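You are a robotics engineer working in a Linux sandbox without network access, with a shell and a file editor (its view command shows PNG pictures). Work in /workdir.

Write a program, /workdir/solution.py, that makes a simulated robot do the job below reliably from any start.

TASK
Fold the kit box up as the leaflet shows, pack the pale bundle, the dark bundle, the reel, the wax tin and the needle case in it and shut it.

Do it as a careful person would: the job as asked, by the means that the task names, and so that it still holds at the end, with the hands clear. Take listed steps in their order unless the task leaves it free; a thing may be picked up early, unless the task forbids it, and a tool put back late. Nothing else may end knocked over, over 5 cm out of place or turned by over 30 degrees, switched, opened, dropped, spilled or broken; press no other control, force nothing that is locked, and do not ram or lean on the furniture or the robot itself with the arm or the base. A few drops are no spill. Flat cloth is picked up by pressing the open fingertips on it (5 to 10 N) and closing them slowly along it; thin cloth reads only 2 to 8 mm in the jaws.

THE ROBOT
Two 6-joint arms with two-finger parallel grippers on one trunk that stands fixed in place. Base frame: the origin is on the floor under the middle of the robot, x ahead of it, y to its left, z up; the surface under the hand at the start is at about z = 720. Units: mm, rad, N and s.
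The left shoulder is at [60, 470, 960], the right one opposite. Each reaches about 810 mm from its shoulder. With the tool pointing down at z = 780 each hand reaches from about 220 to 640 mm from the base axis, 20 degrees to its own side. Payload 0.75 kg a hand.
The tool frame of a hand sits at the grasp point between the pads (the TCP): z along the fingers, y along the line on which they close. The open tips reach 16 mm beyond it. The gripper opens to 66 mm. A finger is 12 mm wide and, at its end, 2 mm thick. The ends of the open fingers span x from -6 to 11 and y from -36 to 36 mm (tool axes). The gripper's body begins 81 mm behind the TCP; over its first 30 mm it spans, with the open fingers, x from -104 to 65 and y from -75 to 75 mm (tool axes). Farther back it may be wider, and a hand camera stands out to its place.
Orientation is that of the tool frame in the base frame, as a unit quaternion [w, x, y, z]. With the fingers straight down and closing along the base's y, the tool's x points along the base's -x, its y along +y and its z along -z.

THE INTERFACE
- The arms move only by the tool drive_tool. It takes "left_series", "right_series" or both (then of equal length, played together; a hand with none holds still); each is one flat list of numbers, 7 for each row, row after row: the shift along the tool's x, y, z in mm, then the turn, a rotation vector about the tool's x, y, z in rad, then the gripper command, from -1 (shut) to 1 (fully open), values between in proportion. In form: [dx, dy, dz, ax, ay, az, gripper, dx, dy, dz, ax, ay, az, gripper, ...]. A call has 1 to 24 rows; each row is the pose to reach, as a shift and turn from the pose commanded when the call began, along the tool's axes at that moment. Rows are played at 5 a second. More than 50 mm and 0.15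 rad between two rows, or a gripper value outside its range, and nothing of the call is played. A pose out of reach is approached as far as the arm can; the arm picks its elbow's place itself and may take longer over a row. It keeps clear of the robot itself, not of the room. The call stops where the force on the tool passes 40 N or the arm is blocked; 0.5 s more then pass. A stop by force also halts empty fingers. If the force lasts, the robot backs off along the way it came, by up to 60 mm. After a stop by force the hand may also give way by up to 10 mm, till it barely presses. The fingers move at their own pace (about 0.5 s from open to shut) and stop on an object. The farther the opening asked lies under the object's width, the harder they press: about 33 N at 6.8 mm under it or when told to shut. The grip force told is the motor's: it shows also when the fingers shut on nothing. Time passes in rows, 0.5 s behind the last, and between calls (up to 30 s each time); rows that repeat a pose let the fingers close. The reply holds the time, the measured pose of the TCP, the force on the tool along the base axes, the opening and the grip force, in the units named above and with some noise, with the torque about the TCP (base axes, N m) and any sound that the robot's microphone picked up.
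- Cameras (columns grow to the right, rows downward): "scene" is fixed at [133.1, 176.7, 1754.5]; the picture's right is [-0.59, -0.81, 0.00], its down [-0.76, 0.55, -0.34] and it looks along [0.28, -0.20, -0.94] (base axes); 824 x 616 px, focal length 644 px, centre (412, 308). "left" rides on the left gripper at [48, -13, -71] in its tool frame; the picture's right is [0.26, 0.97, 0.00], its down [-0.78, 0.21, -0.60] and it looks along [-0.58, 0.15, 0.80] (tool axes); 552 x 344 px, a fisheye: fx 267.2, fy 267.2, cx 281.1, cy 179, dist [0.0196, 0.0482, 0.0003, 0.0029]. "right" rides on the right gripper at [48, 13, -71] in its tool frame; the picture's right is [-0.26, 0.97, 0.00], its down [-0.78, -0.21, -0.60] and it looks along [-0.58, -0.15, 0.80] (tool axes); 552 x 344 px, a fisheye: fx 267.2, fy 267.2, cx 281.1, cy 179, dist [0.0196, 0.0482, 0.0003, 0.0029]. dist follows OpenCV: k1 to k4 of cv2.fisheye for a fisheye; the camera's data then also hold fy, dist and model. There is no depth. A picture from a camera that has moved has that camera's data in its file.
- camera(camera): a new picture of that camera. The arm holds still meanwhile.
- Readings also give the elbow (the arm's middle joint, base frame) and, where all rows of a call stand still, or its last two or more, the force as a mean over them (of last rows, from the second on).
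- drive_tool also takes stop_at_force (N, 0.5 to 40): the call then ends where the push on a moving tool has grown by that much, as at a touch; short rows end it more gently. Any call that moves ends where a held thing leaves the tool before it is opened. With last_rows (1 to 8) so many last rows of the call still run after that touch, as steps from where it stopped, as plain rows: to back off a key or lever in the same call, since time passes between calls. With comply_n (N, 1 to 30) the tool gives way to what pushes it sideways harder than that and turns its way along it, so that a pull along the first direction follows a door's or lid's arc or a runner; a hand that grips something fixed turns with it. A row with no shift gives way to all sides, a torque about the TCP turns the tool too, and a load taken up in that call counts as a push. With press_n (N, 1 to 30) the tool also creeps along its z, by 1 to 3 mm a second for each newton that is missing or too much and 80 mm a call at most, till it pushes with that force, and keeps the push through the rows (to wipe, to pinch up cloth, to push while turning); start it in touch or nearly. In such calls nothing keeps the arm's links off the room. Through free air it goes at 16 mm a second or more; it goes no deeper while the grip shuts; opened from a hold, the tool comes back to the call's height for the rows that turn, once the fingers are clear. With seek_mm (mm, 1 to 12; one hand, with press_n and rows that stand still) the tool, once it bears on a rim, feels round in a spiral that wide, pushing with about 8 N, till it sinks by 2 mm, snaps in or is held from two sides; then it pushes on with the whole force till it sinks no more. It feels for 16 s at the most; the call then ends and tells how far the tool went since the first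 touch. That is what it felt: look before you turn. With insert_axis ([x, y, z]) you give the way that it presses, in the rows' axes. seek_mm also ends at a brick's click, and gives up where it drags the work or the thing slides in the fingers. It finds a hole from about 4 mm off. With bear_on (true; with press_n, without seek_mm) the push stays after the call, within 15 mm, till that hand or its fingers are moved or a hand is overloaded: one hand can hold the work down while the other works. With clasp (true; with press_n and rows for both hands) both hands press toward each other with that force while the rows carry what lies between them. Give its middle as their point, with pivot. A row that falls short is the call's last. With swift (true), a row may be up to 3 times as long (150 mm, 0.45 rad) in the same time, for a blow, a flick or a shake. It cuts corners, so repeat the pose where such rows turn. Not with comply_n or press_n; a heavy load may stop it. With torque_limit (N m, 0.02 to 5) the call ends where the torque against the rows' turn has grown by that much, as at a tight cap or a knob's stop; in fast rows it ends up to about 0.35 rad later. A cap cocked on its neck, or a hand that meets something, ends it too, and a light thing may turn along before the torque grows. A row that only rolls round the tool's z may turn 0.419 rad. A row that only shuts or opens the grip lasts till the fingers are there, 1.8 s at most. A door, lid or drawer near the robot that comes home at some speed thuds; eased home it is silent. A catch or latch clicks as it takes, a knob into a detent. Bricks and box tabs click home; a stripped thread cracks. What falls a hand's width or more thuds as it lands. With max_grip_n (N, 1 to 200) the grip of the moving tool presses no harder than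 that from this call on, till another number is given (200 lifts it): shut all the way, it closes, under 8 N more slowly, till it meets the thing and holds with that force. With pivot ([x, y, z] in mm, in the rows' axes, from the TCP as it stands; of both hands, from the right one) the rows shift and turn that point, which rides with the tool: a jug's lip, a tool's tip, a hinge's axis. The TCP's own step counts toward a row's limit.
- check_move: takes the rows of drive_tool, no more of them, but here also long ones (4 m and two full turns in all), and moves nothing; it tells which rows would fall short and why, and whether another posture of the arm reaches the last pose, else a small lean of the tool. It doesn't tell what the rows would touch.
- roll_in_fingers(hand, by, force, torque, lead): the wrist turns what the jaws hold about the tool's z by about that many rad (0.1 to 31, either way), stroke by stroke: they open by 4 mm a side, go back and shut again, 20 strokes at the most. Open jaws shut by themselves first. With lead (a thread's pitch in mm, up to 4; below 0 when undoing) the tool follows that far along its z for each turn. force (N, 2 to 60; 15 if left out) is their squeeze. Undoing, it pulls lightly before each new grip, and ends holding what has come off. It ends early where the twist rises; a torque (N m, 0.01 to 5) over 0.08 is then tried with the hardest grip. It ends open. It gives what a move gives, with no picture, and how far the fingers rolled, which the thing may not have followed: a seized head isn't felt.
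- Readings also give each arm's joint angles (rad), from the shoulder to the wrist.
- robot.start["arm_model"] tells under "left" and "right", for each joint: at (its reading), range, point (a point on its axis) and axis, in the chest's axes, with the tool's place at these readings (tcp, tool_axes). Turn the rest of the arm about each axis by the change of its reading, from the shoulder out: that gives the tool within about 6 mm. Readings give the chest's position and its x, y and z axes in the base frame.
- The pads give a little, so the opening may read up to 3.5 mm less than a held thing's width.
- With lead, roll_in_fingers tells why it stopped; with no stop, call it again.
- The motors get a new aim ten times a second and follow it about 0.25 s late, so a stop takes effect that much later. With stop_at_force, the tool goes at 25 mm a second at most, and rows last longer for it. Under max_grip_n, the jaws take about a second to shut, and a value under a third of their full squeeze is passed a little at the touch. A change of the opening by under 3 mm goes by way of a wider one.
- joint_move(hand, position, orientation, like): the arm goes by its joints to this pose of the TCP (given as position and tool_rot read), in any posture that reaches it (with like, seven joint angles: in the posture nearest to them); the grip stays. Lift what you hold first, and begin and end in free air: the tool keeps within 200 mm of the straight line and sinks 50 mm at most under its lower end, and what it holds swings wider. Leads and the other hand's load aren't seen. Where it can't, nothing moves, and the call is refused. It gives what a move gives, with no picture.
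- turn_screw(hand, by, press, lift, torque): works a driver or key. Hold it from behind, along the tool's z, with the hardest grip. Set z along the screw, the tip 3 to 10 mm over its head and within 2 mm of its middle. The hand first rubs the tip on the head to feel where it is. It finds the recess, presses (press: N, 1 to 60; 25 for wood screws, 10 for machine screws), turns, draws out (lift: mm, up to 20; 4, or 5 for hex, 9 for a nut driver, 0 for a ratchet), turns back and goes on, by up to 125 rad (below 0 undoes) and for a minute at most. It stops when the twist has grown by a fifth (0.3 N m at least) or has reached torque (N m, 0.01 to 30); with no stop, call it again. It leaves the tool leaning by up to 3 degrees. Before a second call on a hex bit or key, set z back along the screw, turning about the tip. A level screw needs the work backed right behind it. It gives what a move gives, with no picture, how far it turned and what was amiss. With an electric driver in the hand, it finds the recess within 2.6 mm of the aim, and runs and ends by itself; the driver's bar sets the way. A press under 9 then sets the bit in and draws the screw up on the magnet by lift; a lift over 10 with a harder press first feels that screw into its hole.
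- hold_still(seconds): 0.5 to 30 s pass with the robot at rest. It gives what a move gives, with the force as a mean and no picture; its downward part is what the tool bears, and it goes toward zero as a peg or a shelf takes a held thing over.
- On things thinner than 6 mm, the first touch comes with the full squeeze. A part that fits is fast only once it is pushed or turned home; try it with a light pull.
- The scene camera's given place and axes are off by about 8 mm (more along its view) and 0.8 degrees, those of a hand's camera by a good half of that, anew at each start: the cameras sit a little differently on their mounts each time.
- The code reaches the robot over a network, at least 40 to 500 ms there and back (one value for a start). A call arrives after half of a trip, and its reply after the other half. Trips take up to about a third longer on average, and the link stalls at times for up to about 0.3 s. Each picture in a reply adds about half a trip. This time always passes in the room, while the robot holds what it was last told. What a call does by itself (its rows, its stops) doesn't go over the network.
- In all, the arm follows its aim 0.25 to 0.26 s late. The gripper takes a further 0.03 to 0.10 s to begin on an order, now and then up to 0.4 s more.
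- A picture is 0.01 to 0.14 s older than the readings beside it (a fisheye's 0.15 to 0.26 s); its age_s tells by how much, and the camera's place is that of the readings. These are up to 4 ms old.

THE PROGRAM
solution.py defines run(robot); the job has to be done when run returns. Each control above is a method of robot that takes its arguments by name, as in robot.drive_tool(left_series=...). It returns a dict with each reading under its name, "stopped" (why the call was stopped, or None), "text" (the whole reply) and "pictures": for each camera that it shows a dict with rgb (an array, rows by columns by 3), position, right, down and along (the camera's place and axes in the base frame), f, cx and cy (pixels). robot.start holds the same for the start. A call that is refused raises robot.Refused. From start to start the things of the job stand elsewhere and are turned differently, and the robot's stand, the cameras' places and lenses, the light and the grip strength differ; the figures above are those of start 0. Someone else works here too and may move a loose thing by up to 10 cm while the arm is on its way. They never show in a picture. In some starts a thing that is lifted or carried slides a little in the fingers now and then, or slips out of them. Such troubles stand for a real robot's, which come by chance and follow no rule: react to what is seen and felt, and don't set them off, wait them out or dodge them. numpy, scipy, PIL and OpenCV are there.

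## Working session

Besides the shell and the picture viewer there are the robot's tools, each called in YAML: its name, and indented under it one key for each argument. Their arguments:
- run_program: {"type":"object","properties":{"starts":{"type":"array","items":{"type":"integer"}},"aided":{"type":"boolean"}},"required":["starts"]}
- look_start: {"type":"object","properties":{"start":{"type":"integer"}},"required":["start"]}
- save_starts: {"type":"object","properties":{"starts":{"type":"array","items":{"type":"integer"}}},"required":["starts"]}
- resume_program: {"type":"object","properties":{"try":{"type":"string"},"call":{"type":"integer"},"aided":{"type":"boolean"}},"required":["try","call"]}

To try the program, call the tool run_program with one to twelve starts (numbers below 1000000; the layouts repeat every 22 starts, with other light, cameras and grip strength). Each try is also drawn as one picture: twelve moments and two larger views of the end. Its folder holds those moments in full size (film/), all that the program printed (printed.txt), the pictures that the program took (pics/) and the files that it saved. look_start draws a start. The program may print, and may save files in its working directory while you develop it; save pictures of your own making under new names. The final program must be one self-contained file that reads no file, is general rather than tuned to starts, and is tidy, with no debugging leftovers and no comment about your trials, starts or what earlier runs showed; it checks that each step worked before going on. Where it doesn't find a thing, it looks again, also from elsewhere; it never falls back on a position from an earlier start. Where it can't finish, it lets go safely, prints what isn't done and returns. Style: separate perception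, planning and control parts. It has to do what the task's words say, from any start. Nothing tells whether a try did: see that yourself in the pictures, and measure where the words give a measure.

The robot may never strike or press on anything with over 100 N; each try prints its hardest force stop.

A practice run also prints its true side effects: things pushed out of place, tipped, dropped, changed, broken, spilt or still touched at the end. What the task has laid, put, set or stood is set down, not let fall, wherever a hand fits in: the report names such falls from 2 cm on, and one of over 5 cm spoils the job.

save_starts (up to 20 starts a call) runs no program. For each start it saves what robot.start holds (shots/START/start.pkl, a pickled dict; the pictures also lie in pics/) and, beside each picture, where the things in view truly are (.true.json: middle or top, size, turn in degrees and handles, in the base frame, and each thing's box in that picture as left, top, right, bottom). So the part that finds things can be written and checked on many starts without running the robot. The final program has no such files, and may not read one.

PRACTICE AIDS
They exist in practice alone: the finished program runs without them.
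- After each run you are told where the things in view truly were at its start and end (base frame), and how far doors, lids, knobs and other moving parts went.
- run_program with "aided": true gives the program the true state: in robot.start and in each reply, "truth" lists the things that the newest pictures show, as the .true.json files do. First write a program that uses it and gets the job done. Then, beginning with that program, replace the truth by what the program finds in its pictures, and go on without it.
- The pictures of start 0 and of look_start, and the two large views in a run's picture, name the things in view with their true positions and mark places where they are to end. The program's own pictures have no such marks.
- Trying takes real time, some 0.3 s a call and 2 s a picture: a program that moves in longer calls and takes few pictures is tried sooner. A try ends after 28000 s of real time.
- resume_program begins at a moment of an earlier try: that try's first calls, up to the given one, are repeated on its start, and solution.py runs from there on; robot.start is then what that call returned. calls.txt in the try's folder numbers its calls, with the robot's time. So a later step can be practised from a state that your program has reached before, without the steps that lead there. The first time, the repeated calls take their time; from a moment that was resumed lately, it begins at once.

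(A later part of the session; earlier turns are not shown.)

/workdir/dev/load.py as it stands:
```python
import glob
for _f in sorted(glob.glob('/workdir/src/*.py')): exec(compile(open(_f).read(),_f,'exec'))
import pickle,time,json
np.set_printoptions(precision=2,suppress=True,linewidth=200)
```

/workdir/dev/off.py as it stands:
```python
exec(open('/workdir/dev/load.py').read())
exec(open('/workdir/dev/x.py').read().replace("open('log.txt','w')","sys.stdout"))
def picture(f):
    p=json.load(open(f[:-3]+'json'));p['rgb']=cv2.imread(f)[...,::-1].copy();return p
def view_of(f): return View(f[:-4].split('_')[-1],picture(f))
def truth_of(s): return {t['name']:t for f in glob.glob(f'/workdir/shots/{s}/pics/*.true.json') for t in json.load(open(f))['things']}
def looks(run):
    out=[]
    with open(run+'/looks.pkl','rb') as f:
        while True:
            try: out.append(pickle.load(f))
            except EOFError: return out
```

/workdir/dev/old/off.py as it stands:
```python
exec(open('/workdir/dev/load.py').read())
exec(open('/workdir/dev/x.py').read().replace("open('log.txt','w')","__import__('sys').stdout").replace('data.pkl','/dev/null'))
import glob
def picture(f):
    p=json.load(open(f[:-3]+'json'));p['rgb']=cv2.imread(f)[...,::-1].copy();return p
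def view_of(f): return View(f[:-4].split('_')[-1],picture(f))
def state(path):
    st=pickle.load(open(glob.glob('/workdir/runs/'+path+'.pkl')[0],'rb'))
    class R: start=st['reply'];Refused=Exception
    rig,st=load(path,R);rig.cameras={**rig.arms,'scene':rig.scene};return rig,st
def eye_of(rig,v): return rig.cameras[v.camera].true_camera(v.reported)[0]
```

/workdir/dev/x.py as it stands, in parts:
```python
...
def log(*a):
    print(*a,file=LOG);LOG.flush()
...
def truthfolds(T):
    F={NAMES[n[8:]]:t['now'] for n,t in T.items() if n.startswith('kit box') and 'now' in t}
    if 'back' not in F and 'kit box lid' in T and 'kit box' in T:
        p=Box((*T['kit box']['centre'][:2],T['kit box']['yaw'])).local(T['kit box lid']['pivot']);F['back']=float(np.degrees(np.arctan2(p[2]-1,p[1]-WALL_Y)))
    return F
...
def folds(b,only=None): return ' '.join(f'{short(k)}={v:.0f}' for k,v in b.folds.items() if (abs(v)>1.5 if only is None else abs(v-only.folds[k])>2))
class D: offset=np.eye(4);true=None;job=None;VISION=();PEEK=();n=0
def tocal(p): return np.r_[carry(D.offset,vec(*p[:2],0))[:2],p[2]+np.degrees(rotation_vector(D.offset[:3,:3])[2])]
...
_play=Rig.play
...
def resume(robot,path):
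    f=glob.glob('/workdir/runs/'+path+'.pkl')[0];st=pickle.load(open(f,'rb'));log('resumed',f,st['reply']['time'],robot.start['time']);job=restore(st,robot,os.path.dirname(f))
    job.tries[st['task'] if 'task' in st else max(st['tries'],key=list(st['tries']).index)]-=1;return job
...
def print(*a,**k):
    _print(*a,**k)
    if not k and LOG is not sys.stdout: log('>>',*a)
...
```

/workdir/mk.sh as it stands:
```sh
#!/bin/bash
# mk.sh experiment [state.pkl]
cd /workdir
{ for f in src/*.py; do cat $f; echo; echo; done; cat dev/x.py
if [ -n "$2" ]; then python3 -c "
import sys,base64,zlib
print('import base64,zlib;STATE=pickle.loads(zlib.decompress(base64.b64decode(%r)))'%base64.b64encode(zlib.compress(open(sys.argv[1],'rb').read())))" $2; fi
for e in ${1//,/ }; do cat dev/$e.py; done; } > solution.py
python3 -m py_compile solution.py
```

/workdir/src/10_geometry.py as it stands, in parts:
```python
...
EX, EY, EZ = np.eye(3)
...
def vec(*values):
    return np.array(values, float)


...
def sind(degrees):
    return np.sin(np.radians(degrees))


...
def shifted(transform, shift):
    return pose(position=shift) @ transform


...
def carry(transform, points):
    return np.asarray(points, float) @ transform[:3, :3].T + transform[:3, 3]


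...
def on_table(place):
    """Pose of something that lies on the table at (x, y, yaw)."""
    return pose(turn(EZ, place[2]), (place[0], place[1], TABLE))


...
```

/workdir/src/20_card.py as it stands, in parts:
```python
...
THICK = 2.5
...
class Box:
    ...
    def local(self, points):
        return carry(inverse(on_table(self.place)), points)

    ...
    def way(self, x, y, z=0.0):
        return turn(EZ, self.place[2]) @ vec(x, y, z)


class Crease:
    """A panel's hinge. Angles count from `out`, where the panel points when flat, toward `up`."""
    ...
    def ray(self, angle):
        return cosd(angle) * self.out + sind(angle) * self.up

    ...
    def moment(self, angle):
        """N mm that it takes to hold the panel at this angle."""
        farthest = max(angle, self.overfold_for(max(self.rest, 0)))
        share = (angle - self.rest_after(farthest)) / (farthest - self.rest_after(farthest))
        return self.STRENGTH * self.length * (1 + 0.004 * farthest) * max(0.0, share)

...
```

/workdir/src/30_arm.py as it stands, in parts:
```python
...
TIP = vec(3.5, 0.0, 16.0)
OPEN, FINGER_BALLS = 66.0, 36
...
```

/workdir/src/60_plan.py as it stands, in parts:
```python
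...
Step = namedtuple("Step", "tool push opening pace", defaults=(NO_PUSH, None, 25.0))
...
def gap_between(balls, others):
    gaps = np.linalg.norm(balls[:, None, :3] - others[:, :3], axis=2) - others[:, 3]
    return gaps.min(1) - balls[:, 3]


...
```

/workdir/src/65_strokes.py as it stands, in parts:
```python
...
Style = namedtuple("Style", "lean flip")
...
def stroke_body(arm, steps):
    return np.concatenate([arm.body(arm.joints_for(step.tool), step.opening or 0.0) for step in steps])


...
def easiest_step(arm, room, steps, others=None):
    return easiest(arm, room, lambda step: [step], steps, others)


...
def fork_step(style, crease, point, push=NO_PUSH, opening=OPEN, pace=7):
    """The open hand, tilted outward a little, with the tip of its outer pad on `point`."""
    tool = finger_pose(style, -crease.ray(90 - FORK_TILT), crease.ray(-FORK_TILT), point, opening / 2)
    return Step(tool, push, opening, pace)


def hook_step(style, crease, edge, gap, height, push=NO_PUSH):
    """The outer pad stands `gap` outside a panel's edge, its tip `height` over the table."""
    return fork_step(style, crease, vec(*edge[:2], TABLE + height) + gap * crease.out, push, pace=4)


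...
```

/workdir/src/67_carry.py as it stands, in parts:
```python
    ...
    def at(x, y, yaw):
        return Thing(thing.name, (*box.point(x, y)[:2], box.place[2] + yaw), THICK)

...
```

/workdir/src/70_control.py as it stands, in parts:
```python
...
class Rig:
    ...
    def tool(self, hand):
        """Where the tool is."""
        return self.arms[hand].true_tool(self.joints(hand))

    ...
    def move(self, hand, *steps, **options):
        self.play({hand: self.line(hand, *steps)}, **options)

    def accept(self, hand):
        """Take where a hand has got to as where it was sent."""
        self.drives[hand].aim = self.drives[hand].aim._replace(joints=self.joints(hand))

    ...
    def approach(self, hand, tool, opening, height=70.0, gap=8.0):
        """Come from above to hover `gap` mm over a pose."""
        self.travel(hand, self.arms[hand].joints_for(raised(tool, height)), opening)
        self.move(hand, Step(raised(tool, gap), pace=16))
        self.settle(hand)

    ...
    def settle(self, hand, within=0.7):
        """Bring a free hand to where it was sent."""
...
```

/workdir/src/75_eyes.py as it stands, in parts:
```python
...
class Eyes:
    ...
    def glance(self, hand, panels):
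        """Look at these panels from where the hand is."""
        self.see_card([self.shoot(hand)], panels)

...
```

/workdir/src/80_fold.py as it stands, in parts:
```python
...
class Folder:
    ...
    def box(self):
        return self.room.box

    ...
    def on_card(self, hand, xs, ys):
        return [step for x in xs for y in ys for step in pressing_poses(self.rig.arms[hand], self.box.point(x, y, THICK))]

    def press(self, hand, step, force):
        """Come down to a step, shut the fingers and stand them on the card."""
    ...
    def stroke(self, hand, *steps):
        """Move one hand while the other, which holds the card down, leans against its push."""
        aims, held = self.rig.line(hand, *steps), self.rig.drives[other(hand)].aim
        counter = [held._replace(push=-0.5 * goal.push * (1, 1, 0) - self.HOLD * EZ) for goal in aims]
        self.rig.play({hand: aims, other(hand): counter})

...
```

```bash
cd /workdir; for s in 110 112 116 117 119 121 123 125 126 127 129 131; do echo "--- $s: $(awk '/^==/{t=$0; sub(/ t=.*/,"",t); sub(/== /,"",t); n=0} /Style/{st=$2" "$3} /glance/{n++; printf "%s[%s]%s ", (n==1? "\n   " t " " st:""), n, $NF}' runs/040_start$s/log.txt | cut -c1-170 | grep -v "^$" | head -9)"; done
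```

```text
--- 110:    fold side -1 1 Style(lean=-15, flip=1)[1]sL=3 [2]sL=12 
   fold side +1 1 Style(lean=40, flip=-1)[1]sR=10 
   raise the front wall 1 Style(lean=5, flip=-1)[1]front=2 [2]front=14 
   fold wing -1 1 Style(lean=35, flip=1)[1]beR=71 [2]wL=11 
   fold wing +1 1 Style(lean=-35, flip=-1)[1]wR=15 
   fold the flap 1 Style(lean=25, flip=1)[1]flap=13 
--- 112:    fold side -1 1 Style(lean=-15, flip=-1)[1]sL=12 
--- 116:    fold side -1 1 Style(lean=-15, flip=-1)[1]2.6] [2]sL=12 
   fold side +1 1 Style(lean=40, flip=-1)[1]sR=5 [2]sR=16 
   raise the front wall 1 Style(lean=5, flip=1)[1]2.3] [2]front=16 
   fold wing -1 1 Style(lean=35, flip=1)[1]beR=70 [2]wL=11 
   fold wing +1 1 Style(lean=-30, flip=-1)[1]wR=20 
   fold the flap 1 Style(lean=25, flip=1)[1]flap=14 
--- 117:    fold side -1 1 Style(lean=-15, flip=-1)[1]sL=12 
   fold side +1 1 Style(lean=40, flip=-1)[1]sR=5 [2]sR=18 
   raise the front wall 1 Style(lean=0, flip=-1)[1]sR=90 [2]feR=80 
   fold wing -1 1 Style(lean=35, flip=1)[1]beR=71 
   fold wing +1 1 Style(lean=-35, flip=-1)[1]wR=14 
   fold the flap 1 Style(lean=25, flip=1)[1]-1.6] [2]flap=10 
--- 119:    fold side -1 1 Style(lean=-10, flip=-1)[1]0.3] [2]2.3] [3]] [4]5.1] [5]6.3] 
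   fold side -1 2 Style(lean=-10, flip=-1)[1]8.5] [2]] [3]11.9] [4]13.7] [5]15.2] 
   fold side -1 3 Style(lean=-15, flip=-1)[1]4.9] [2]7.3] [3]8.9] [4]10.8] [5]12.6] 
   fold side -1 4 Style(lean=-15, flip=-1)[1]9.1] [2]11.4] [3]13.3] [4]15.5] [5]] 
--- 121:    fold side -1 1 Style(lean=-15, flip=-1)[1]5.6] [2]7.4] [3]9.7] [4]11.9] [5]14.1] 
   fold side -1 2 Style(lean=-15, flip=-1)[1]3.1] [2]4.6] [3]6.3] [4]8.4] [5]10.6] 
   fold side -1 3 Style(lean=-15, flip=-1)[1]] [2]7.4] [3]9.6] [4]] [5]14.2] 
   fold side -1 4 Style(lean=-15, flip=-1)[1]6.4] [2]8.6] [3]10.8] [4]12.7] [5]14.6] 
--- 123:    fold side -1 1 Style(lean=-15, flip=-1)[1]5.4] 
   fold side -1 2 Style(lean=-15, flip=-1)[1]sL=4 [2]sL=15 
   fold side +1 1 Style(lean=40, flip=-1)[1]sR=8 [2]sR=21 
   raise the front wall 1 Style(lean=0, flip=-1)[1]ridge=4 
   fold wing -1 1 Style(lean=35, flip=1)[1]beR=71 
   fold wing -1 2 Style(lean=35, flip=1)[1]beL=81 [2]-21.7] [3]-22.5] [4]] [5]-24.5] 
--- 125:    fold side -1 1 Style(lean=-15, flip=-1)[1]-3.2] [2]] [3]0.4] [4]1.7] [5]] 
   fold side -1 2 Style(lean=-15, flip=-1)[1]5.5] [2]8.1] [3]10.2] [4]11.6] [5]] 
   fold side -1 3 Style(lean=-15, flip=-1)[1]7.4] [2]9.9] [3]11.6] [4]15.3] [5]17.1] 
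   fold side -1 4 Style(lean=-15, flip=-1)[1]8.3] [2]11.2] [3]13.7] [4]16.5] [5]17.6] 
--- 126:    fold side -1 1 Style(lean=-15, flip=-1)[1]7.4] [2]10.1] [3]] [4]13.9] [5]16.5] 
   fold side -1 2 Style(lean=-15, flip=-1)[1]9.9] [2]13.1] [3]15.6] [4]17.1] [5]18.9] 
   fold side -1 3 Style(lean=-15, flip=-1)[1]8.2] [2]11.3] [3]14.3] [4]17.3] [5]19.9] 
   fold side -1 4 Style(lean=-20, flip=1)[1]10.2] [2]13.8] [3]17.6] [4]20.5] [5]23.6] 
--- 127: 
--- 129:    fold side -1 1 Style(lean=-15, flip=-1)[1]] [2]7.9] [3]9.6] [4]12.6] [5]14.6] 
   fold side -1 2 Style(lean=-15, flip=-1)[1]3.7] [2]5.4] [3]7.9] [4]sL=12 
--- 131:    fold side -1 1 Style(lean=-15, flip=1)[1]-6.4] [2]-5.2] [3]-3.8] [4]sL=14 
   fold side +1 1 Style(lean=40, flip=-1)[1]sR=3 [2]sR=17 
   raise the front wall 1 Style(lean=-15, flip=-1)[1]-5.9] [2]ridge=8 
   fold wing -1 1 Style(lean=35, flip=1)[1]beR=70 [2]wL=6 [3]wL=16 
   fold wing +1 1 Style(lean=-35, flip=-1)[1]wR=10 
   fold the flap 1 Style(lean=25, flip=1)[1]flap=13 
```

```bash
cd /workdir; python3 - <<'E'
exec(open('dev/off.py').read())
L=looks('runs/040_start119')
print(L[3]['T'].get('kit box left side'), L[3]['T'].get('kit box'))
E
ls runs/040_start119 | head -30; awk '/^== fold side \+1 1/,/^## /' runs/040_start116/log.txt | cut -c1-150 | head -24; grep -h "!!" runs/040_start112/log.txt runs/040_start129/log.txt | cut -c1-230 | head
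```

```text
{'name': 'kit box left side', 'centre': [288.0, -1.0, 722.0], 'moves': 'turns', 'axis': [0.01, 1.0, 0.0], 'pivot': [313.0, -2.0, 722.0], 'now': 0.1, 'shut_open': [90.0, 0.0]} {'name': 'kit box', 'centre': [395.0, -3.0, 722.0], 'size': [163.0, 173.0, 3.0], 'yaw': -1.0, 'tilt': 0, 'foot_top_z': [720.0, 723.0]}
calls.txt
film
film.png
log.txt
looks.pkl
pics
printed.txt
solution.py
st_0000.pkl
st_0097.pkl
st_0118.pkl
st_0138.pkl
st_0163.pkl
st_0225.pkl
st_0284.pkl
st_0303.pkl
st_0332.pkl
st_0394.pkl
st_0425.pkl
st_0454.pkl
st_0515.pkl
st_0543.pkl
== fold side +1 1 t=522 #269
    press      l [-21.   46.3   4.5] lag [-1.   1.3 -0.7] F [-6  7 17] w 0.0 #277 
    press      l [-21.   46.2   4.3] lag [ 0.  -0.1  0.1] F [-3  5 29] w 0.0 #278 
    right Style(lean=40, flip=-1) holder lean 34.0 [-21.   46.3   4.2]
    catch_edge r [107.9 -29.6   6.2] lag [ 1.4 -3.2 -0.3] F [-15 -10  19] w 64.2 | H [ 0.3 -0.2  0. ] #285 
    catch_edge r [100.8 -30.6   6.6] lag [-5.6 -1.   0.4] F [12  1  1] w 66.0 | H [ 0.3 -0.3 -0.1] #286 
    catch_edge r [ 61.8 -14.5  31.2] lag [-26.6  16.1 -10.2] F [16  9 -7] w 65.8 | H [-1.  -2.7  0.2] #287 
    catch_edge r [111.  -26.7  36.3] lag [ 0.5 -0.4 -0.1] F [-14  -8   4] w 65.8 | H [-1.  -2.7  0.3] #288 
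  glance t=567 #290 [405.1  -3.1   1.7] sR=5
    catch_edge r [108.6 -28.5   6.5] lag [ 2.2 -2.1  0.1] F [-6 -5 13] w 65.3 | H [-0.8 -2.6  0.3] #291 
    catch_edge r [105.1 -29.4   6.5] lag [-2.  -0.9 -0.1] F [ 9 -2  3] w 66.0 | H [-0.8 -2.7  0.3] #292 
    catch_edge r [ 98.5 -29.3   6.8] lag [-5.1  0.1  0.3] F [21  6 -1] w 66.0 | H [-0.8 -2.7  0.2] #293 
    catch_edge r [ 84.  -32.7  36.8] lag [-2.3 -3.4 -4.8] F [20  7 -6] w 66.0 | H [-1.6 -4.  -0. ] #294 
    catch_edge r [111.9 -28.2  34.5] lag [ 1.6 -1.8 -2. ] F [-12  -7   4] w 65.8 | H [-1.7 -3.9  0.1] #295 
  glance t=577 #297 [402.8  -5.    0.1] sR=16
    sweep      r [107.  -27.6   7.1] lag [ 2.5 -1.2 -1.4] F [4 1 3] w 65.8 | H [-1.6 -4.   0.1] #298 
    sweep      r [ 86.3 -26.   26.6] lag [ 0.2  0.4 -1.4] F [18  9 -6] w 66.0 | H [-1.5 -4.  -0. ] #299 
    sweep      r [ 67.6 -26.   43. ] lag [0.5 0.3 0.7] F [15  7 -5] w 47.1 | H [-1.5 -4.1 -0. ] #300 
    sweep      r [ 53.4 -26.3  40.2] lag [-0.4  0.1  1.3] F [14  7 -4] w 26.1 | H [-1.6 -4.2 -0. ] #301 
    sweep      r [ 44.2 -28.2  28.9] lag [10.9 -1.8  4.5] F [9 5 8] w 26.3 | H [-1.5 -4.2 -0. ] #302 
    sweep      r [ 42.1 -28.3  27.1] lag [ 8.8 -2.   2.7] F [12  6 10] w 26.8 | H [-1.6 -4.3  0.1] #303 
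    sweep      r [ 68.5 -29.   41.5] lag [-0.3 -2.6 -0.3] F [-9 -5  4] w 48.2 | H [-1.5 -4.3 -0. ] #304 
## t=621 #318 [402.5  -4.5  -0.2] sL=93 feL=-36 beL=-36 sR=76 feR=-3 beR=-3
   !! 257 drive_tool ['right hand out of reach, approached as far as the arm can: row 3 (row 3: joint 2 at its end (1 is at the shoulder); short by 6.0 mm and 0.017 rad)']
   !! 286 drive_tool ['right hand out of reach, approached as far as the arm can: row 3 (row 3: joint 2 at its end (1 is at the shoulder); short by 7.0 mm and 0.0 rad)']
   !! 313 drive_tool ['right hand out of reach, approached as far as the arm can: row 4 (row 4: joint 2 at its end (1 is at the shoulder); short by 16.0 mm and 0.035 rad)']
   !! 343 drive_tool ['right hand out of reach, approached as far as the arm can: row 4 (row 4: joint 2 at its end (1 is at the shoulder); short by 15.0 mm and 0.035 rad)']
   !! 422 drive_tool ['right hand out of reach, approached as far as the arm can: row 4 (row 4: joint 2 at its end (1 is at the shoulder); short by 16.0 mm and 0.035 rad)']
   !! 452 drive_tool ['right hand out of reach, approached as far as the arm can: row 4 (row 4: joint 2 at its end (1 is at the shoulder); short by 16.0 mm and 0.035 rad)']
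   !! 480 drive_tool ['right hand out of reach, approached as far as the arm can: row 4 (row 4: joint 2 at its end (1 is at the shoulder); short by 16.0 mm and 0.035 rad)']
   !! 509 drive_tool ['right hand out of reach, approached as far as the arm can: row 2 (row 2: joint 2 at its end (1 is at the shoulder); short by 7.0 mm and 0.0 rad)']
```

```bash
cd /workdir; cat > dev/e21.py <<'E'
def peek(job,h):
    T={t['name']:t for t in job.rig.robot.camera(camera=h).get('truth',[])}
    k=T.get('kit box');return truthfolds(T),k and vec(*k['centre'][:2],k['yaw'])
def trial(job,h,name,y,style,preload=11,rows=2,top=15,tilt=6,down=6,again=False,lift=None):
    global FORK_TILT
    FORK_TILT=tilt
    f=job.folder;rig=job.rig;c=Crease(f.box,name);c.origin=c.origin+f.box.way(0,y);edge=c.at(0,c.reach)
    rig.play=lambda a,**o:_play(rig,a,**o)
    rig.move(h,hook_step(style,c,edge,8,25)._replace(pace=15),hook_step(style,c,edge,6,6));rig.settle(h)
    touch=hook_step(style,c,edge,0,0)
    rig.move(h,hook_step(style,c,edge,6,0,-4*EZ),hook_step(style,c,edge,6,0,-11*EZ))
    for shove in (8,10,12,14,16):
        rig.accept(h);f.stroke(h,Step(shifted(rig.tool(h),-1.5*c.out),-shove*c.out-down*EZ))
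        if (rig.tool(h)-touch.tool)[:3,3]@c.out<1.0: break
    t0=carry(rig.tool(h),TIP);offset=t0-carry(touch.tool,TIP);rig.accept(h)
    steps=[fork_step(style,c,c.at(a,c.reach)-THICK/2*c.ray(a+90)+offset,(lift or c.moment(a)/c.reach)*c.ray(a+90)-preload*c.ray(a),pace=40) for a in np.linspace(0,top,rows+1)[1:]]
    f.stroke(h,*steps)
    t1=carry(rig.tool(h),TIP);F1,p1=peek(job,h);rig.robot.hold_still(seconds=1.0);F2,p2=peek(job,h)
    R=on_table(f.box.place)[:3,:3]
    log(f'y{y} {tuple(style)} pre{preload} rows{rows} tilt{tilt} down{down} shove{shove}','at',f.box.local(t0),'moved',(t1-t0)@R,'angle',F1.get(name),F2.get(name),'slip %.1f'%((t1-t0)[2]-c.reach*sind(F1.get(name,0))),p1)
    rig.accept(h)
    f.stroke(h,Step(shifted(rig.tool(h),3*c.out),pace=12),hook_step(style,c,edge,12,25)._replace(pace=12))
    job.eyes.glance(h,[name])
def run(robot):
    job=resume(robot,'040_start119/st_0163');f=job.folder;rig=job.rig;name=('side',-1);h='right'
    c=Crease(f.box,name);st=Style(-10,-1)
    body=stroke_body(rig.arms[h],[hook_step(st,c,c.at(0,c.reach)+f.box.way(0,y),6,2) for y in(-10,10)])
    hold=easiest_step(rig.arms['left'],f.room,f.on_card('left',[30],[10]),body)
    log('gap',gap_between(body,stroke_body(rig.arms['left'],[hold])).min())
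    f.press('left',hold,22)
    rig.approach(h,hook_step(st,c,c.at(0,c.reach),6,20).tool,OPEN)
    try:
        for k in [dict(),dict(rows=1),dict(rows=5),dict(preload=7),dict(preload=15),dict(preload=19),dict(tilt=12),dict(tilt=3),dict(down=2),dict(down=10),dict(style=Style(0,-1)),dict(style=Style(-25,-1)),dict(style=Style(15,-1)),dict(style=Style(30,-1)),dict(y=-30)]:
            trial(job,h,name,**{'y':0,'style':st,**k})
    except Setback as e: log(e)
E
./mk.sh e21
```

```text
(no output)
```

resume_program:
  try: "040_start119"
  call: 163
  aided: true

```text
start 119: the program crashed; ended at 316 s after 25 calls; force stops 0; side effects: kit box is still touched; picture: runs/041_start119/film.png
truly, at the start (base frame, mm): kit box middle [353.0, -118.0, 722.0], turned -9.0 degrees; pale bundle middle [599.0, 337.0, 732.0], turned -78.0 degrees; kit box inside top [354.0, -117.0, 723.0], turned -9.0 degrees; dark bundle middle [566.0, 121.0, 732.0], turned -5.0 degrees; reel middle [579.0, -467.0, 732.0], turned 12.0 degrees; wax tin middle [577.0, -384.0, 730.0], turned -7.0 degrees; needle case middle [416.0, -492.0, 729.0], turned -44.0 degrees; kit box right front ear middle [441.0, -246.0, 722.0], turned to -0.0 degrees (shut 90.0, open 0.0); kit box inner wall middle [326.0, -286.0, 722.0], turned to -0.0 degrees (shut 90.0, open 0.0); kit box left back ear middle [266.0, 9.0, 722.0], turned to -0.0 degrees (shut 90.0, open 0.0); kit box wall top middle [331.0, -258.0, 722.0], turned to -0.0 degrees (shut 90.0, open 0.0); kit box left lid wing middle [293.0, 117.0, 722.0], turned to -0.0 degrees (shut 90.0, open 0.0); kit box front wall middle [335.0, -229.0, 722.0], turned to -0.0 degrees (shut 90.0, open 0.0); kit box back wall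 middle [371.0, -7.0, 722.0], turned to -0.0 degrees (shut 90.0, open 0.0); kit box lid middle [388.0, 98.0, 722.0], turned to 0.0 degrees (shut 90.0, open 0.0); kit box left side middle [247.0, -101.0, 722.0], turned to -0.0 degrees (shut 90.0, open 0.0)
truly, at the end (base frame, mm): kit box middle [396.0, -4.0, 721.0], turned -1.0 degrees; pale bundle middle [599.0, 337.0, 732.0], turned -78.0 degrees; kit box inside top [396.0, -2.0, 723.0], turned -1.0 degrees; dark bundle middle [288.0, 354.0, 732.0], turned 150.0 degrees; reel middle [579.0, -467.0, 732.0], turned 12.0 degrees; wax tin middle [577.0, -384.0, 730.0], turned -7.0 degrees; needle case middle [416.0, -492.0, 729.0], turned -44.0 degrees; kit box left side middle [289.0, -2.0, 722.0], turned to 0.3 degrees (shut 90.0, open 0.0); kit box right side middle [503.0, -5.0, 722.0], turned to 0.2 degrees (shut 90.0, open 0.0); kit box back wall middle [397.0, 109.0, 721.0], turned to 0.1 degrees (shut 90.0, open 0.0); kit box right back ear middle [504.0, 107.0, 722.0], turned to 0.1 degrees (shut 90.0, open 0.0); kit box left front ear middle [287.0, -115.0, 722.0], turned to 0.1 degrees (shut 90.0, open 0.0); kit box left back ear middle [290.0, 110.0, 722.0], turned to 0.1 degrees (shut 90.0, open 0.0); kit box front wall middle [394.0, -116.0, 722.0], turned to 0.1 degrees (shut 90.0, open 0.0); kit box right front ear middle [501.0, -118.0, 722.0], turned to 0.1 degrees (shut 90.0, open 0.0); kit box wall top middle [394.0, -145.0, 722.0], turned to -0.0 degrees (shut 90.0, open 0.0)
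truly, parts that move: kit box right front ear turns from 90 (shut) to 0 (open) degrees: -0 at the start, -0 to 0.1 on the way, 0.1 at the end; kit box inner wall turns from 90 (shut) to 0 (open) degrees: -0 at the start, -0 to -0 on the way, -0 at the end; kit box left back ear turns from 90 (shut) to 0 (open) degrees: -0 at the start, -0 to 0.1 on the way, 0.1 at the end; kit box wall top turns from 90 (shut) to 0 (open) degrees: -0 at the start, -0 to -0 on the way, -0 at the end; kit box left lid wing turns from 90 (shut) to 0 (open) degrees: -0 at the start, -0 to 0.1 on the way, 0.1 at the end; kit box front wall turns from 90 (shut) to 0 (open) degrees: -0 at the start, -0 to 0.1 on the way, 0.1 at the end; kit box back wall turns from 90 (shut) to 0 (open) degrees: -0 at the start, -0 to 0.1 on the way, 0.1 at the end; kit box lid turns from 90 (shut) to 0 (open) degrees: 0 at the start, 0 to 0 on the way, 0 at the end
Traceback (most recent call last):
  File "solution.py", line 2255, in run
    trial(job,h,name,**{'y':0,'style':st,**k})
    ~~~~~^^^^^^^^^^^^^^^^^^^^^^^^^^^^^^^^^^^^^
  File "solution.py", line 2244, in trial
    job.eyes.glance(h,[name])
    ~~~~~~~~~~~~~~~^^^^^^^^^^
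  File "solution.py", line 1598, in glance
    self.see_card([self.shoot(hand)], panels)
    ~~~~~~~~~~~~~^^^^^^^^^^^^^^^^^^^^^^^^^^^^
  File "solution.py", line 2139, in see_card
    record('card',s,shots,panels,true=t and (t.place,t.folds));old=Box(box.place,box.folds)
    ~~~~~~^^^^^^^^^^^^^^^^^^^^^^^^^^^^^^^^^^^^^^^^^^^^^^^^^^^^
  File "solution.py", line 2123, in record
    with open('looks.pkl','ab') as f: pickle.dump(dict(kind=kind,what=what,shots=[(v.number,v.camera,e) for v,e in shots],box=(r.box.place.copy(),dict(r.box.folds)),things={n:(t.place.copy(),t.base) for n,t in r.things.items()},T=union(shots),offset=D.offset,task=D.task,mounts={h:a.true_mount() for h,a in eyes.rig.arms.items()},**more),f)
                                                                                                                                                                                                                                                                        ^^^^^^
AttributeError: type object 'D' has no attribute 'task'
```

```bash
cd /workdir; cat $(ls -d runs/* | tail -1)/log.txt | cut -c1-200
```

```text
resumed /workdir/runs/040_start119/st_0163.pkl 283.6 283.7
gap 39.24883887915444
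    press      l [29.7 10.6  3.8] lag [-0.3  0.6  0.1] F [-9  8 15] w 0.0 #170 
    press      l [29.8 10.6  3.7] lag [0.1 0.  0.2] F [ 0  2 26] w 0.0 #171 
y0 (-10, -1) pre11 rows2 tilt6 down6 shove10 at [-97.7   0.7   2.9] moved [0.8 1.6 8.5] angle 9.1 10.3 slip 0.3 [396.  -4.  -1.]
```

```bash
cd /workdir; sed -i "s/^class D: offset=np.eye(4);/class D: task=None;offset=np.eye(4);/" dev/x.py; sed -i "s/^    except Setback as e: log(e)/    except Exception: log(traceback.format_exc())/" dev/e21.py; ./mk.sh e21
```

```text
(no output)
```

resume_program:
  try: "040_start119"
  call: 163
  aided: true

```text
start 119: the program ran to its end; ended at 377 s after 85 calls; force stops 0; side effects: kit box is still touched; picture: runs/042_start119/film.png
truly, at the start (base frame, mm): kit box middle [353.0, -118.0, 722.0], turned -9.0 degrees; pale bundle middle [599.0, 337.0, 732.0], turned -78.0 degrees; kit box inside top [354.0, -117.0, 723.0], turned -9.0 degrees; dark bundle middle [566.0, 121.0, 732.0], turned -5.0 degrees; reel middle [579.0, -467.0, 732.0], turned 12.0 degrees; wax tin middle [577.0, -384.0, 730.0], turned -7.0 degrees; needle case middle [416.0, -492.0, 729.0], turned -44.0 degrees; kit box right front ear middle [441.0, -246.0, 722.0], turned to -0.0 degrees (shut 90.0, open 0.0); kit box inner wall middle [326.0, -286.0, 722.0], turned to -0.0 degrees (shut 90.0, open 0.0); kit box left back ear middle [266.0, 9.0, 722.0], turned to -0.0 degrees (shut 90.0, open 0.0); kit box wall top middle [331.0, -258.0, 722.0], turned to -0.0 degrees (shut 90.0, open 0.0); kit box left lid wing middle [293.0, 117.0, 722.0], turned to -0.0 degrees (shut 90.0, open 0.0); kit box front wall middle [335.0, -229.0, 722.0], turned to -0.0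 degrees (shut 90.0, open 0.0); kit box back wall middle [371.0, -7.0, 722.0], turned to -0.0 degrees (shut 90.0, open 0.0); kit box lid middle [388.0, 98.0, 722.0], turned to 0.0 degrees (shut 90.0, open 0.0); kit box left side middle [247.0, -101.0, 722.0], turned to -0.0 degrees (shut 90.0, open 0.0)
truly, at the end (base frame, mm): kit box middle [400.0, -4.0, 721.0], turned 0.0 degrees; pale bundle middle [599.0, 337.0, 732.0], turned -78.0 degrees; kit box inside top [400.0, -2.0, 723.0], turned 0.0 degrees; dark bundle middle [288.0, 354.0, 732.0], turned 150.0 degrees; reel middle [579.0, -467.0, 732.0], turned 12.0 degrees; wax tin middle [577.0, -384.0, 730.0], turned -7.0 degrees; needle case middle [416.0, -492.0, 729.0], turned -44.0 degrees; kit box left side middle [293.0, -3.0, 722.0], turned to 0.8 degrees (shut 90.0, open 0.0); kit box right side middle [507.0, -4.0, 722.0], turned to 0.2 degrees (shut 90.0, open 0.0); kit box back wall middle [401.0, 109.0, 722.0], turned to 0.0 degrees (shut 90.0, open 0.0); kit box left front ear middle [293.0, -116.0, 722.0], turned to 0.1 degrees (shut 90.0, open 0.0); kit box right back ear middle [508.0, 108.0, 722.0], turned to 0.2 degrees (shut 90.0, open 0.0); kit box left back ear middle [294.0, 109.0, 722.0], turned to 0.1 degrees (shut 90.0, open 0.0); kit box front wall middle [400.0, -116.0, 722.0], turned to 0.2 degrees (shut 90.0, open 0.0); kit box right front ear middle [507.0, -117.0, 722.0], turned to 0.1 degrees (shut 90.0, open 0.0); kit box wall top middle [400.0, -145.0, 722.0], turned to -0.0 degrees (shut 90.0, open 0.0)
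truly, parts that move: kit box right front ear turns from 90 (shut) to 0 (open) degrees: -0 at the start, -0 to 0.1 on the way, 0.1 at the end; kit box inner wall turns from 90 (shut) to 0 (open) degrees: -0 at the start, -0 to -0 on the way, -0 at the end; kit box left back ear turns from 90 (shut) to 0 (open) degrees: -0 at the start, -0 to 0.1 on the way, 0.1 at the end; kit box wall top turns from 90 (shut) to 0 (open) degrees: -0 at the start, -0 to -0 on the way, -0 at the end; kit box left lid wing turns from 90 (shut) to 0 (open) degrees: -0 at the start, -0 to 0.1 on the way, 0.1 at the end; kit box front wall turns from 90 (shut) to 0 (open) degrees: -0 at the start, -0 to 0.2 on the way, 0.2 at the end; kit box back wall turns from 90 (shut) to 0 (open) degrees: -0 at the start, -0 to 0.1 on the way, 0 at the end; kit box lid turns from 90 (shut) to 0 (open) degrees: 0 at the start, 0 to 0 on the way, 0 at the end
```

```bash
cd /workdir; grep -v glance $(ls -d runs/* | tail -1)/log.txt | cut -c1-200
```

```text
resumed /workdir/runs/040_start119/st_0163.pkl 283.6 283.7
gap 39.24883887915444
    press      l [30.6 10.8  3.8] lag [0.6 0.8 0.1] F [-9  7 16] w 0.0 #168 
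    press      l [30.6 10.9  3.7] lag [0.  0.1 0.3] F [-6  4 26] w 0.0 #169 
y0 (-10, -1) pre11 rows2 tilt6 down6 shove10 at [-97.6   0.6   3. ] moved [1.2 0.9 8.6] angle 9.4 9.7 slip 0.2 [396.  -4.  -1.]
y0 (-10, -1) pre11 rows1 tilt6 down6 shove10 at [-98.2   1.4   3.1] moved [0.9 0.4 7.2] angle 8.2 9.0 slip -0.2 [396.  -4.  -1.]
y0 (-10, -1) pre11 rows5 tilt6 down6 shove10 at [-98.3   1.2   3. ] moved [1.  0.5 9.4] angle 10.6 11.0 slip -0.1 [396.  -4.  -1.]
y0 (-10, -1) pre7 rows2 tilt6 down6 shove10 at [-98.2   0.5   2.8] moved [ 1.   0.9 10.2] angle 10.6 10.9 slip 0.7 [397.  -4.  -1.]
y0 (-10, -1) pre15 rows2 tilt6 down6 shove10 at [-98.2  -0.4   2.8] moved [1.1 0.9 7.7] angle 8.5 9.0 slip 0.1 [397.  -4.  -1.]
   !! 248 drive_tool ['stopped in row 3 (right hand): the arm was blocked (hand on something outside); the commanded pose is now the measured one']
Traceback (most recent call last):
  File "solution.py", line 2255, in run
    trial(job,h,name,**{'y':0,'style':st,**k})
    ~~~~~^^^^^^^^^^^^^^^^^^^^^^^^^^^^^^^^^^^^^
  File "solution.py", line 2238, in trial
    f.stroke(h,*steps)
    ~~~~~~~~^^^^^^^^^^
  File "solution.py", line 1695, in stroke
    self.rig.play({hand: aims, other(hand): counter})
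    ~~~~~~~~~~~~~^^^^^^^^^^^^^^^^^^^^^^^^^^^^^^^^^^^^
  File "solution.py", line 2229, in <lambda>
    rig.play=lambda a,**o:_play(rig,a,**o)
                          ~~~~~^^^^^^^^^^^
  File "solution.py", line 1409, in play
    raise Setback(f"a move was cut short: {self.reply['stopped'] or 'out of reach'}")
<run_path>.Setback: a move was cut short: stopped in row 3 (right hand): the arm was blocked (hand on something outside); the commanded pose is now the measured one
```

```bash
cd /workdir; grep -E "^(==|##|>>|   !!|TROUBLE|DONE|CRASH)" runs/040_start116/log.txt | cut -c1-190 | grep -v "^>>" | head -90
```

```text
== find the flat card 1 t=0 #0
== find the pale bundle 1 t=166 #97
== put the reel aside 1 t=209 #118
== put the needle case aside 1 t=241 #135
== bring the card within reach 1 t=276 #158
## t=341 #189 [401.2   0.5   0.5] 
== fold side -1 1 t=341 #189
## t=436 #237 [406.8   0.8   3.8] sL=79 feL=-13 beL=-13
== fold side -1 2 t=436 #237
## t=522 #269 [407.2   0.6   3.9] sL=94 feL=-36 beL=-36
== fold side +1 1 t=522 #269
## t=621 #318 [402.5  -4.5  -0.2] sL=93 feL=-36 beL=-36 sR=76 feR=-3 beR=-3
== fold side +1 2 t=621 #318
## t=712 #352 [401.8  -3.1  -0.5] sL=93 feL=-36 beL=-36 sR=88 feR=-14 beR=-14
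== fold front ear -1 1 t=712 #352
   !! 378 drive_tool ['stopped in row 1 (left hand): the force on the tool passed its limit at 40 N (the readings are from after the stop); the commanded pose is now the measured one']
## t=796 #390 [409.3  -5.9  -0. ] sL=88 feL=94 beL=-36 sR=88 feR=-14 beR=-14
== fold front ear +1 1 t=796 #390
   !! 418 drive_tool ['stopped in row 2 (left hand): the force on the tool passed its limit at 40 N (the readings are from after the stop); the commanded pose is now the measured one']
## t=881 #430 [407.1  -6.6  -0.1] sL=88 feL=94 beL=-36 sR=88 feR=94 beR=-14
== fold back ear -1 1 t=881 #430
## t=962 #469 [434.6   6.2   0.6] sL=87 feL=94 beL=96 sR=88 feR=94 beR=-14
== bring the card within reach 2 t=962 #469
## t=1025 #502 [403.9   3.3   0.4] sL=87 feL=94 beL=96 sR=88 feR=94 beR=-14
== fold back ear +1 1 t=1025 #502
   !! 524 drive_tool ['stopped in row 4 (left hand): the held thing left the tool; the commanded pose is now the measured one']
## t=1102 #539 [417.9   9.    2.5] sL=87 feL=94 beL=96 sR=88 feR=94 beR=85
== raise the front wall 1 t=1102 #539
## t=1206 #589 [420.1   9.6   2.3] front=44 sL=87 feL=94 beL=96 sR=88 feR=94 beR=85
== roll the front wall over 1 t=1206 #589
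## t=1291 #646 [420.8   6.7   1.7] front=90 ridge=79 inner=100 sL=91 feL=90 beL=96 sR=90 feR=90 beR=85
== seat the tabs 1 t=1291 #646
   !! 650 drive_tool ['heard: click, click']
## t=1329 #664 [420.1   4.7   1.4] front=89 ridge=90 inner=89 sL=91 feL=90 beL=96 sR=90 feR=90 beR=85
== bring the card within reach 3 t=1329 #664
## t=1389 #697 [394.9 -68.8  -0.5] front=89 ridge=90 inner=89 sL=91 feL=90 beL=96 sR=90 feR=90 beR=85
== fold wing -1 1 t=1389 #697
## t=1482 #750 [396.3 -70.2  -1.6] front=89 ridge=90 inner=89 sL=91 feL=90 beL=96 wL=88 sR=90 feR=90 beR=70
== fold wing +1 1 t=1482 #750
## t=1562 #790 [397.1 -69.2  -1.1] front=89 ridge=90 inner=89 sL=91 feL=90 beL=96 wL=88 sR=90 feR=90 beR=70 wR=89
== fold the flap 1 t=1562 #790
## t=1632 #828 [394.3 -73.3  -1.5] front=89 ridge=90 inner=89 flap=55 sL=91 feL=90 beL=96 wL=88 sR=90 feR=90 beR=70 wR=89
== raise the back wall 1 t=1632 #828
   !! 849 drive_tool ['stopped in row 3 (left hand): the force on the tool passed its limit at 40 N (the readings are from after the stop); the commanded pose is now the measured one']
## t=1702 #863 [302.5 147.5  -2.9] front=90 ridge=80 inner=99 lid=22 flap=42 sL=91 feL=90 beL=96 wL=88 sR=89 feR=90 beR=74 wR=89
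== bring the card within reach 4 t=1702 #863
## t=1764 #896 [389.2 -68.9   0.5] front=90 ridge=80 inner=99 lid=4 flap=43 sL=91 feL=90 beL=96 wL=88 sR=89 feR=90 beR=74 wR=89
== raise the back wall 2 t=1764 #896
   !! 919 drive_tool ['stopped in row 3 (left hand): the force on the tool passed its limit at 40 N (the readings are from after the stop); the commanded pose is now the measured one']
## t=1834 #933 [309.2 155.1  -2.8] front=90 ridge=77 inner=102 back=4 lid=22 flap=42 sL=91 feL=90 beL=95 wL=88 sR=88 feR=90 beR=79 wR=89
== bring the card within reach 5 t=1834 #933
## t=1890 #963 [388.3 -67.8  -0.4] front=90 ridge=77 inner=102 lid=4 flap=43 sL=91 feL=90 beL=95 wL=88 sR=89 feR=90 beR=79 wR=89
== raise the back wall 3 t=1890 #963
## t=1961 #999 [388.5 -66.4  -0.4] front=90 ridge=77 inner=102 back=21 lid=15 flap=52 sL=91 feL=90 beL=95 wL=88 sR=88 feR=90 beR=85 wR=89
== pack the pale bundle 1 t=1961 #999
== pack the dark bundle 1 t=2010 #1023
== pack the reel 1 t=2055 #1043
== pack the wax tin 1 t=2101 #1068
== pack the needle case 1 t=2153 #1094
== shut the lid 1 t=2191 #1117
   !! 1132 drive_tool ['stopped in row 11 (left hand): the force on the tool passed its limit at 40 N (the readings are from after the stop); the commanded pose is now the measured one']
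## t=2254 #1145 [412.6 -76.5  -8.4] front=90 ridge=77 inner=102 back=22 lid=22 flap=52 sL=90 feL=90 beL=96 wL=88 sR=89 feR=90 beR=85 wR=88
== pack the pale bundle 2 t=2254 #1145
== find the pale bundle 2 t=2292 #1164
== pack the pale bundle 3 t=2328 #1185
== find the pale bundle 3 t=2358 #1201
== shut the lid 2 t=2388 #1222
   !! 1237 drive_tool ['stopped in row 10 (left hand): the force on the tool passed its limit at 40 N (the readings are from after the stop); the commanded pose is now the measured one']
## t=2450 #1250 [430.1 -92.7 -14.2] front=90 ridge=77 inner=102 back=20 lid=22 flap=52 sL=90 feL=90 beL=96 wL=87 sR=89 feR=90 beR=85 wR=87
== pack the pale bundle 4 t=2450 #1250
== find the pale bundle 4 t=2484 #1269
== shut the lid 3 t=2531 #1292
## t=2631 #1372 [ 425.2 -224.    -5.7] front=90 ridge=78 inner=102 back=23 lid=42 flap=54 sL=90 feL=90 beL=96 wL=87 sR=89 feR=90 beR=85 wR=86
== pack the pale bundle 5 t=2631 #1372
== pack the pale bundle 6 t=2631 #1372
TROUBLE pack the pale bundle
```

```bash
cd /workdir; awk '/^== fold front ear -1 1/,/^== raise the front/' runs/040_start116/log.txt | cut -c1-170 | grep -v "^>>"
```

```text
== fold front ear -1 1 t=712 #352
    press      l [-80.7  21.6   8.6] lag [ 0.8 -2.3 -0.3] F [-4  6  6] w 2.0 #359 
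    press      l [-80.2  20.7   8.1] lag [ 1.4 -3.2  3.2] F [-6 10 20] w 2.0 #360 
    press      l [-80.1  20.3   8.1] lag [ 0.1 -0.4  0.3] F [-1  5 24] w 2.0 #361 
    right Style(lean=40, flip=1) holder lean 31.0 [-80.2  20.7   7.8]
    fold_ear   r [-100.4 -115.2   31.6] lag [ 0.7 -2.2 -1.2] F [-5 -3  4] w 10.7 | H [ 0.1 -0.5  0.2] #367 feL=-2 sL=88
    fold_ear   r [-78.4 -99.5  32.8] lag [ 1.1 -0.2  0. ] F [-5 -4  3] w 54.2 | H [ 0.5 -0.8  0.2] #369 sL=88 feL=73
    fold_ear   r [-87.4 -52.   33.7] lag [-5.6  2.1  0.9] F [-4 -5  4] w 49.0 | H [ 0.3 -0.9  0.2] #371 feL=157 sL=88
    fold_ear   r [-72.8 -43.5  31.5] lag [ 0.8  0.1 -1.3] F [-4 -4  3] w 18.3 | H [ 0.5 -1.1  0.2] #373 feL=162 sL=88
    fold_ear   r [-76.3 -97.4  31.9] lag [ 2.6  0.2 -0.9] F [ 5  4 -6] w 54.9 | H [ 0.5 -1.2  0.2] #375 sL=88 feL=95
   !! 378 drive_tool ['stopped in row 1 (left hand): the force on the tool passed its limit at 40 N (the readings are from after the stop); the commanded pose is now the 
    withdraw   l [-79.9  29.8 149.8] lag [ 2.1 -2.7 10.3] F [ 0 -2 -6] w 23.9 #379 
## t=796 #390 [409.3  -5.9  -0. ] sL=88 feL=94 beL=-36 sR=88 feR=-14 beR=-14
== fold front ear +1 1 t=796 #390
    press      l [82.2 22.   7.7] lag [ 0.6 -1.9 -1.1] F [1 0 2] w 1.8 #397 
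    press      l [83.4 21.2  7.3] lag [ 1.8 -2.7  2.4] F [ 3 -1 13] w 1.8 #398 
    press      l [83.5 21.2  7.2] lag [0.1 0.  0.2] F [-4  4 25] w 1.8 #399 
    right Style(lean=-35, flip=1) holder lean 30.0 [83.4 21.2  7. ]
    fold_ear   r [ 102.  -115.6   33. ] lag [ 5.8 -0.4  0.5] F [12  5 -6] w 20.7 | H [ 0.2 -0.   0.1] #407 feR=8
    fold_ear   r [ 73.  -86.6  29.3] lag [-5.2  8.1 -3.2] F [-8 -6  5] w 56.8 | H [ 0.2 -0.   0.1] #409 feR=96
    fold_ear   r [ 94.1 -58.7  35.2] lag [12.3 -4.8  2.7] F [-10  -7   3] w 50.1 | H [ 0.3 -0.   0.1] #411 feR=156
    fold_ear   r [ 77.1 -43.9  31. ] lag [ 3.6 -0.6 -1.5] F [8 6 0] w 18.3 | H [ 0.3 -0.1  0. ] #413 feR=162
    fold_ear   r [ 83.4 -97.9  32. ] lag [ 4.5 -0.6 -0.4] F [11  6 -7] w 55.1 | H [ 0.3 -0.2  0. ] #415 feR=95
   !! 418 drive_tool ['stopped in row 2 (left hand): the force on the tool passed its limit at 40 N (the readings are from after the stop); the commanded pose is now the 
    withdraw   l [ 88.5  31.7 156.5] lag [ 3.5 -2.9 17. ] F [ 2 -3 -5] w 20.9 #419 
## t=881 #430 [407.1  -6.6  -0.1] sL=88 feL=94 beL=-36 sR=88 feR=94 beR=-14
== fold back ear -1 1 t=881 #430
    press      r [-72.2  -7.7   6.8] lag [ 9.4  2.2 -2. ] F [-4 -5  5] w 1.8 #437 
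    press      r [-70.7  -5.6   6.6] lag [10.9  4.3  1.7] F [-3 -5 16] w 1.8 #438 
    press      r [-68.7  -2.6   6.4] lag [2.  2.9 0.1] F [-11 -12  31] w 1.8 #439 
    left Style(lean=-40, flip=-1) holder lean 31.0 [-70.7  -5.6   6.3]
    fold_ear   l [-103.   110.6   33.2] lag [-1.9 -2.5  0.4] F [-4  3  3] w 10.0 | H [2.8 3.8 0.1] #447 beL=-21 moved [15.   3.6 -1. ]
    fold_ear   l [-75.5 101.   32.2] lag [ 3.9  1.7 -0.6] F [-5  6  3] w 54.5 | H [3.1 3.9 0.3] #449 beL=71 moved [15.   3.6 -1. ]
    fold_ear   l [-84.8  52.   34.7] lag [-3.  -2.1  1.9] F [-3  5  4] w 50.1 | H [3.4 4.4 0.2] #451 beL=172 moved [15.   4.6 -1. ]
    fold_ear   l [-68.9  45.3  32.9] lag [4.7 1.8 0.2] F [-4  5  5] w 18.2 | H [ 3.5  5.3 -0.1] #453 beL=172 moved [15.   5.6 -1. ]
    fold_ear   l [-78.2  97.6  32.1] lag [ 0.7  0.  -0.6] F [ 5 -6 -7] w 55.4 | H [ 3.6  5.4 -0.1] #455 beL=96 moved [15.   6.6 -1. ]
    let_go     r [-65.8   4.    7.1] lag [ 1.   3.9 -1.1] F [-5 -6  3] w 43.9 #458 
## t=962 #469 [434.6   6.2   0.6] sL=87 feL=94 beL=96 sR=88 feR=94 beR=-14
== bring the card within reach 2 t=962 #469
    press      r [ 4.3 21.5  3.9] lag [ 4.3  6.5 -0.4] F [ 0 -1 11] w 0.0 #476 
    press      r [ 7.3 25.7  3.9] lag [3.  4.2 0.3] F [-10 -12  20] w 0.0 #477 
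    press      l [ -0.4 200.8   2.7] lag [-0.4  0.8 -0.6] F [-4  2  9] w 0.0 | H [3.9 5.  0.3] #484 
    press      l [ -0.3 200.8   2.6] lag [0.1 0.  0.1] F [-3  3 14] w 0.0 | H [4.  5.1 0.3] #485 
    drag       r [ 7.7 23.2  4.3] lag [3.4 1.6 0.6] F [10  8  8] w 0.0 | H [-5.1  0.3  0.5] #486 
    drag       r [ 6.8 22.9  4.4] lag [2.5 1.4 0.8] F [ 4 -2  8] w 0.0 | H [-5.8  0.2  0.4] #487 
    drag       r [ 6.5 22.9  4.3] lag [2.2 1.4 0.7] F [6 1 8] w 0.0 | H [-5.8  0.1  0.4] #488 
    drag       r [ 5.  21.9  4.2] lag [0.6 0.4 0.6] F [ 3 -2  9] w 0.0 | H [-5.5 -0.3  0.4] #489 
    drag       r [ 4.8 21.9  4.2] lag [0.4 0.4 0.6] F [7 2 9] w 0.0 | H [-5.5 -0.5  0.4] #490 
    drag       r [10.  28.  69.4] lag [ 5.2  6.1 -4.9] F [ 1  2 -6] w 0.0 #491 
## t=1025 #502 [403.9   3.3   0.4] sL=87 feL=94 beL=96 sR=88 feR=94 beR=-14
== fold back ear +1 1 t=1025 #502
    press      r [ 90.  -15.6   7.7] lag [ 8.4  8.1 -0.8] F [-11 -10   5] w 2.0 #509 
    press      r [ 91.2 -15.2   7.5] lag [9.6 8.5 3. ] F [-5 -5 15] w 2.0 #510 
    press      r [ 96.1 -10.6   7.4] lag [4.9 4.6 0.2] F [-4 -4 27] w 2.0 #511 
    left Style(lean=40, flip=-1) holder lean 26.0 [ 91.2 -15.2   7.2]
    fold_ear   l [ 98.3 117.1  33.5] lag [2.1 1.7 0.7] F [12 -5 -5] w 20.7 | H [5.2 5.2 0.1] #519 sR=90 beR=31 moved [15.3  5.8  0.6]
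    fold_ear   l [74.  88.4 31.4] lag [-4.2 -6.4 -1.4] F [-8  6  3] w 56.6 | H [5.7 5.5 0.1] #521 beR=97 sR=90 moved [15.3  5.8  0.6]
    fold_ear   l [90.3 60.3 34. ] lag [8.6 6.2 1.2] F [-10   6   4] w 49.7 | H [5.7 5.4 0.1] #523 beR=139 moved [15.3  5.8  0.6]
   !! 524 drive_tool ['stopped in row 4 (left hand): the held thing left the tool; the commanded pose is now the measured one']
    withdraw   l [ 88.   69.2 146.1] lag [ 3.4 -4.  11.4] F [ 1 -1 -6] w 33.4 #525 
    withdraw   r [ 97.9 -14.7 157.8] lag [ 2.7  3.9 18.2] F [ 3  4 -5] w 13.8 #526 
## t=1102 #539 [417.9   9.    2.5] sL=87 feL=94 beL=96 sR=88 feR=94 beR=85
== raise the front wall 1 t=1102 #539
```

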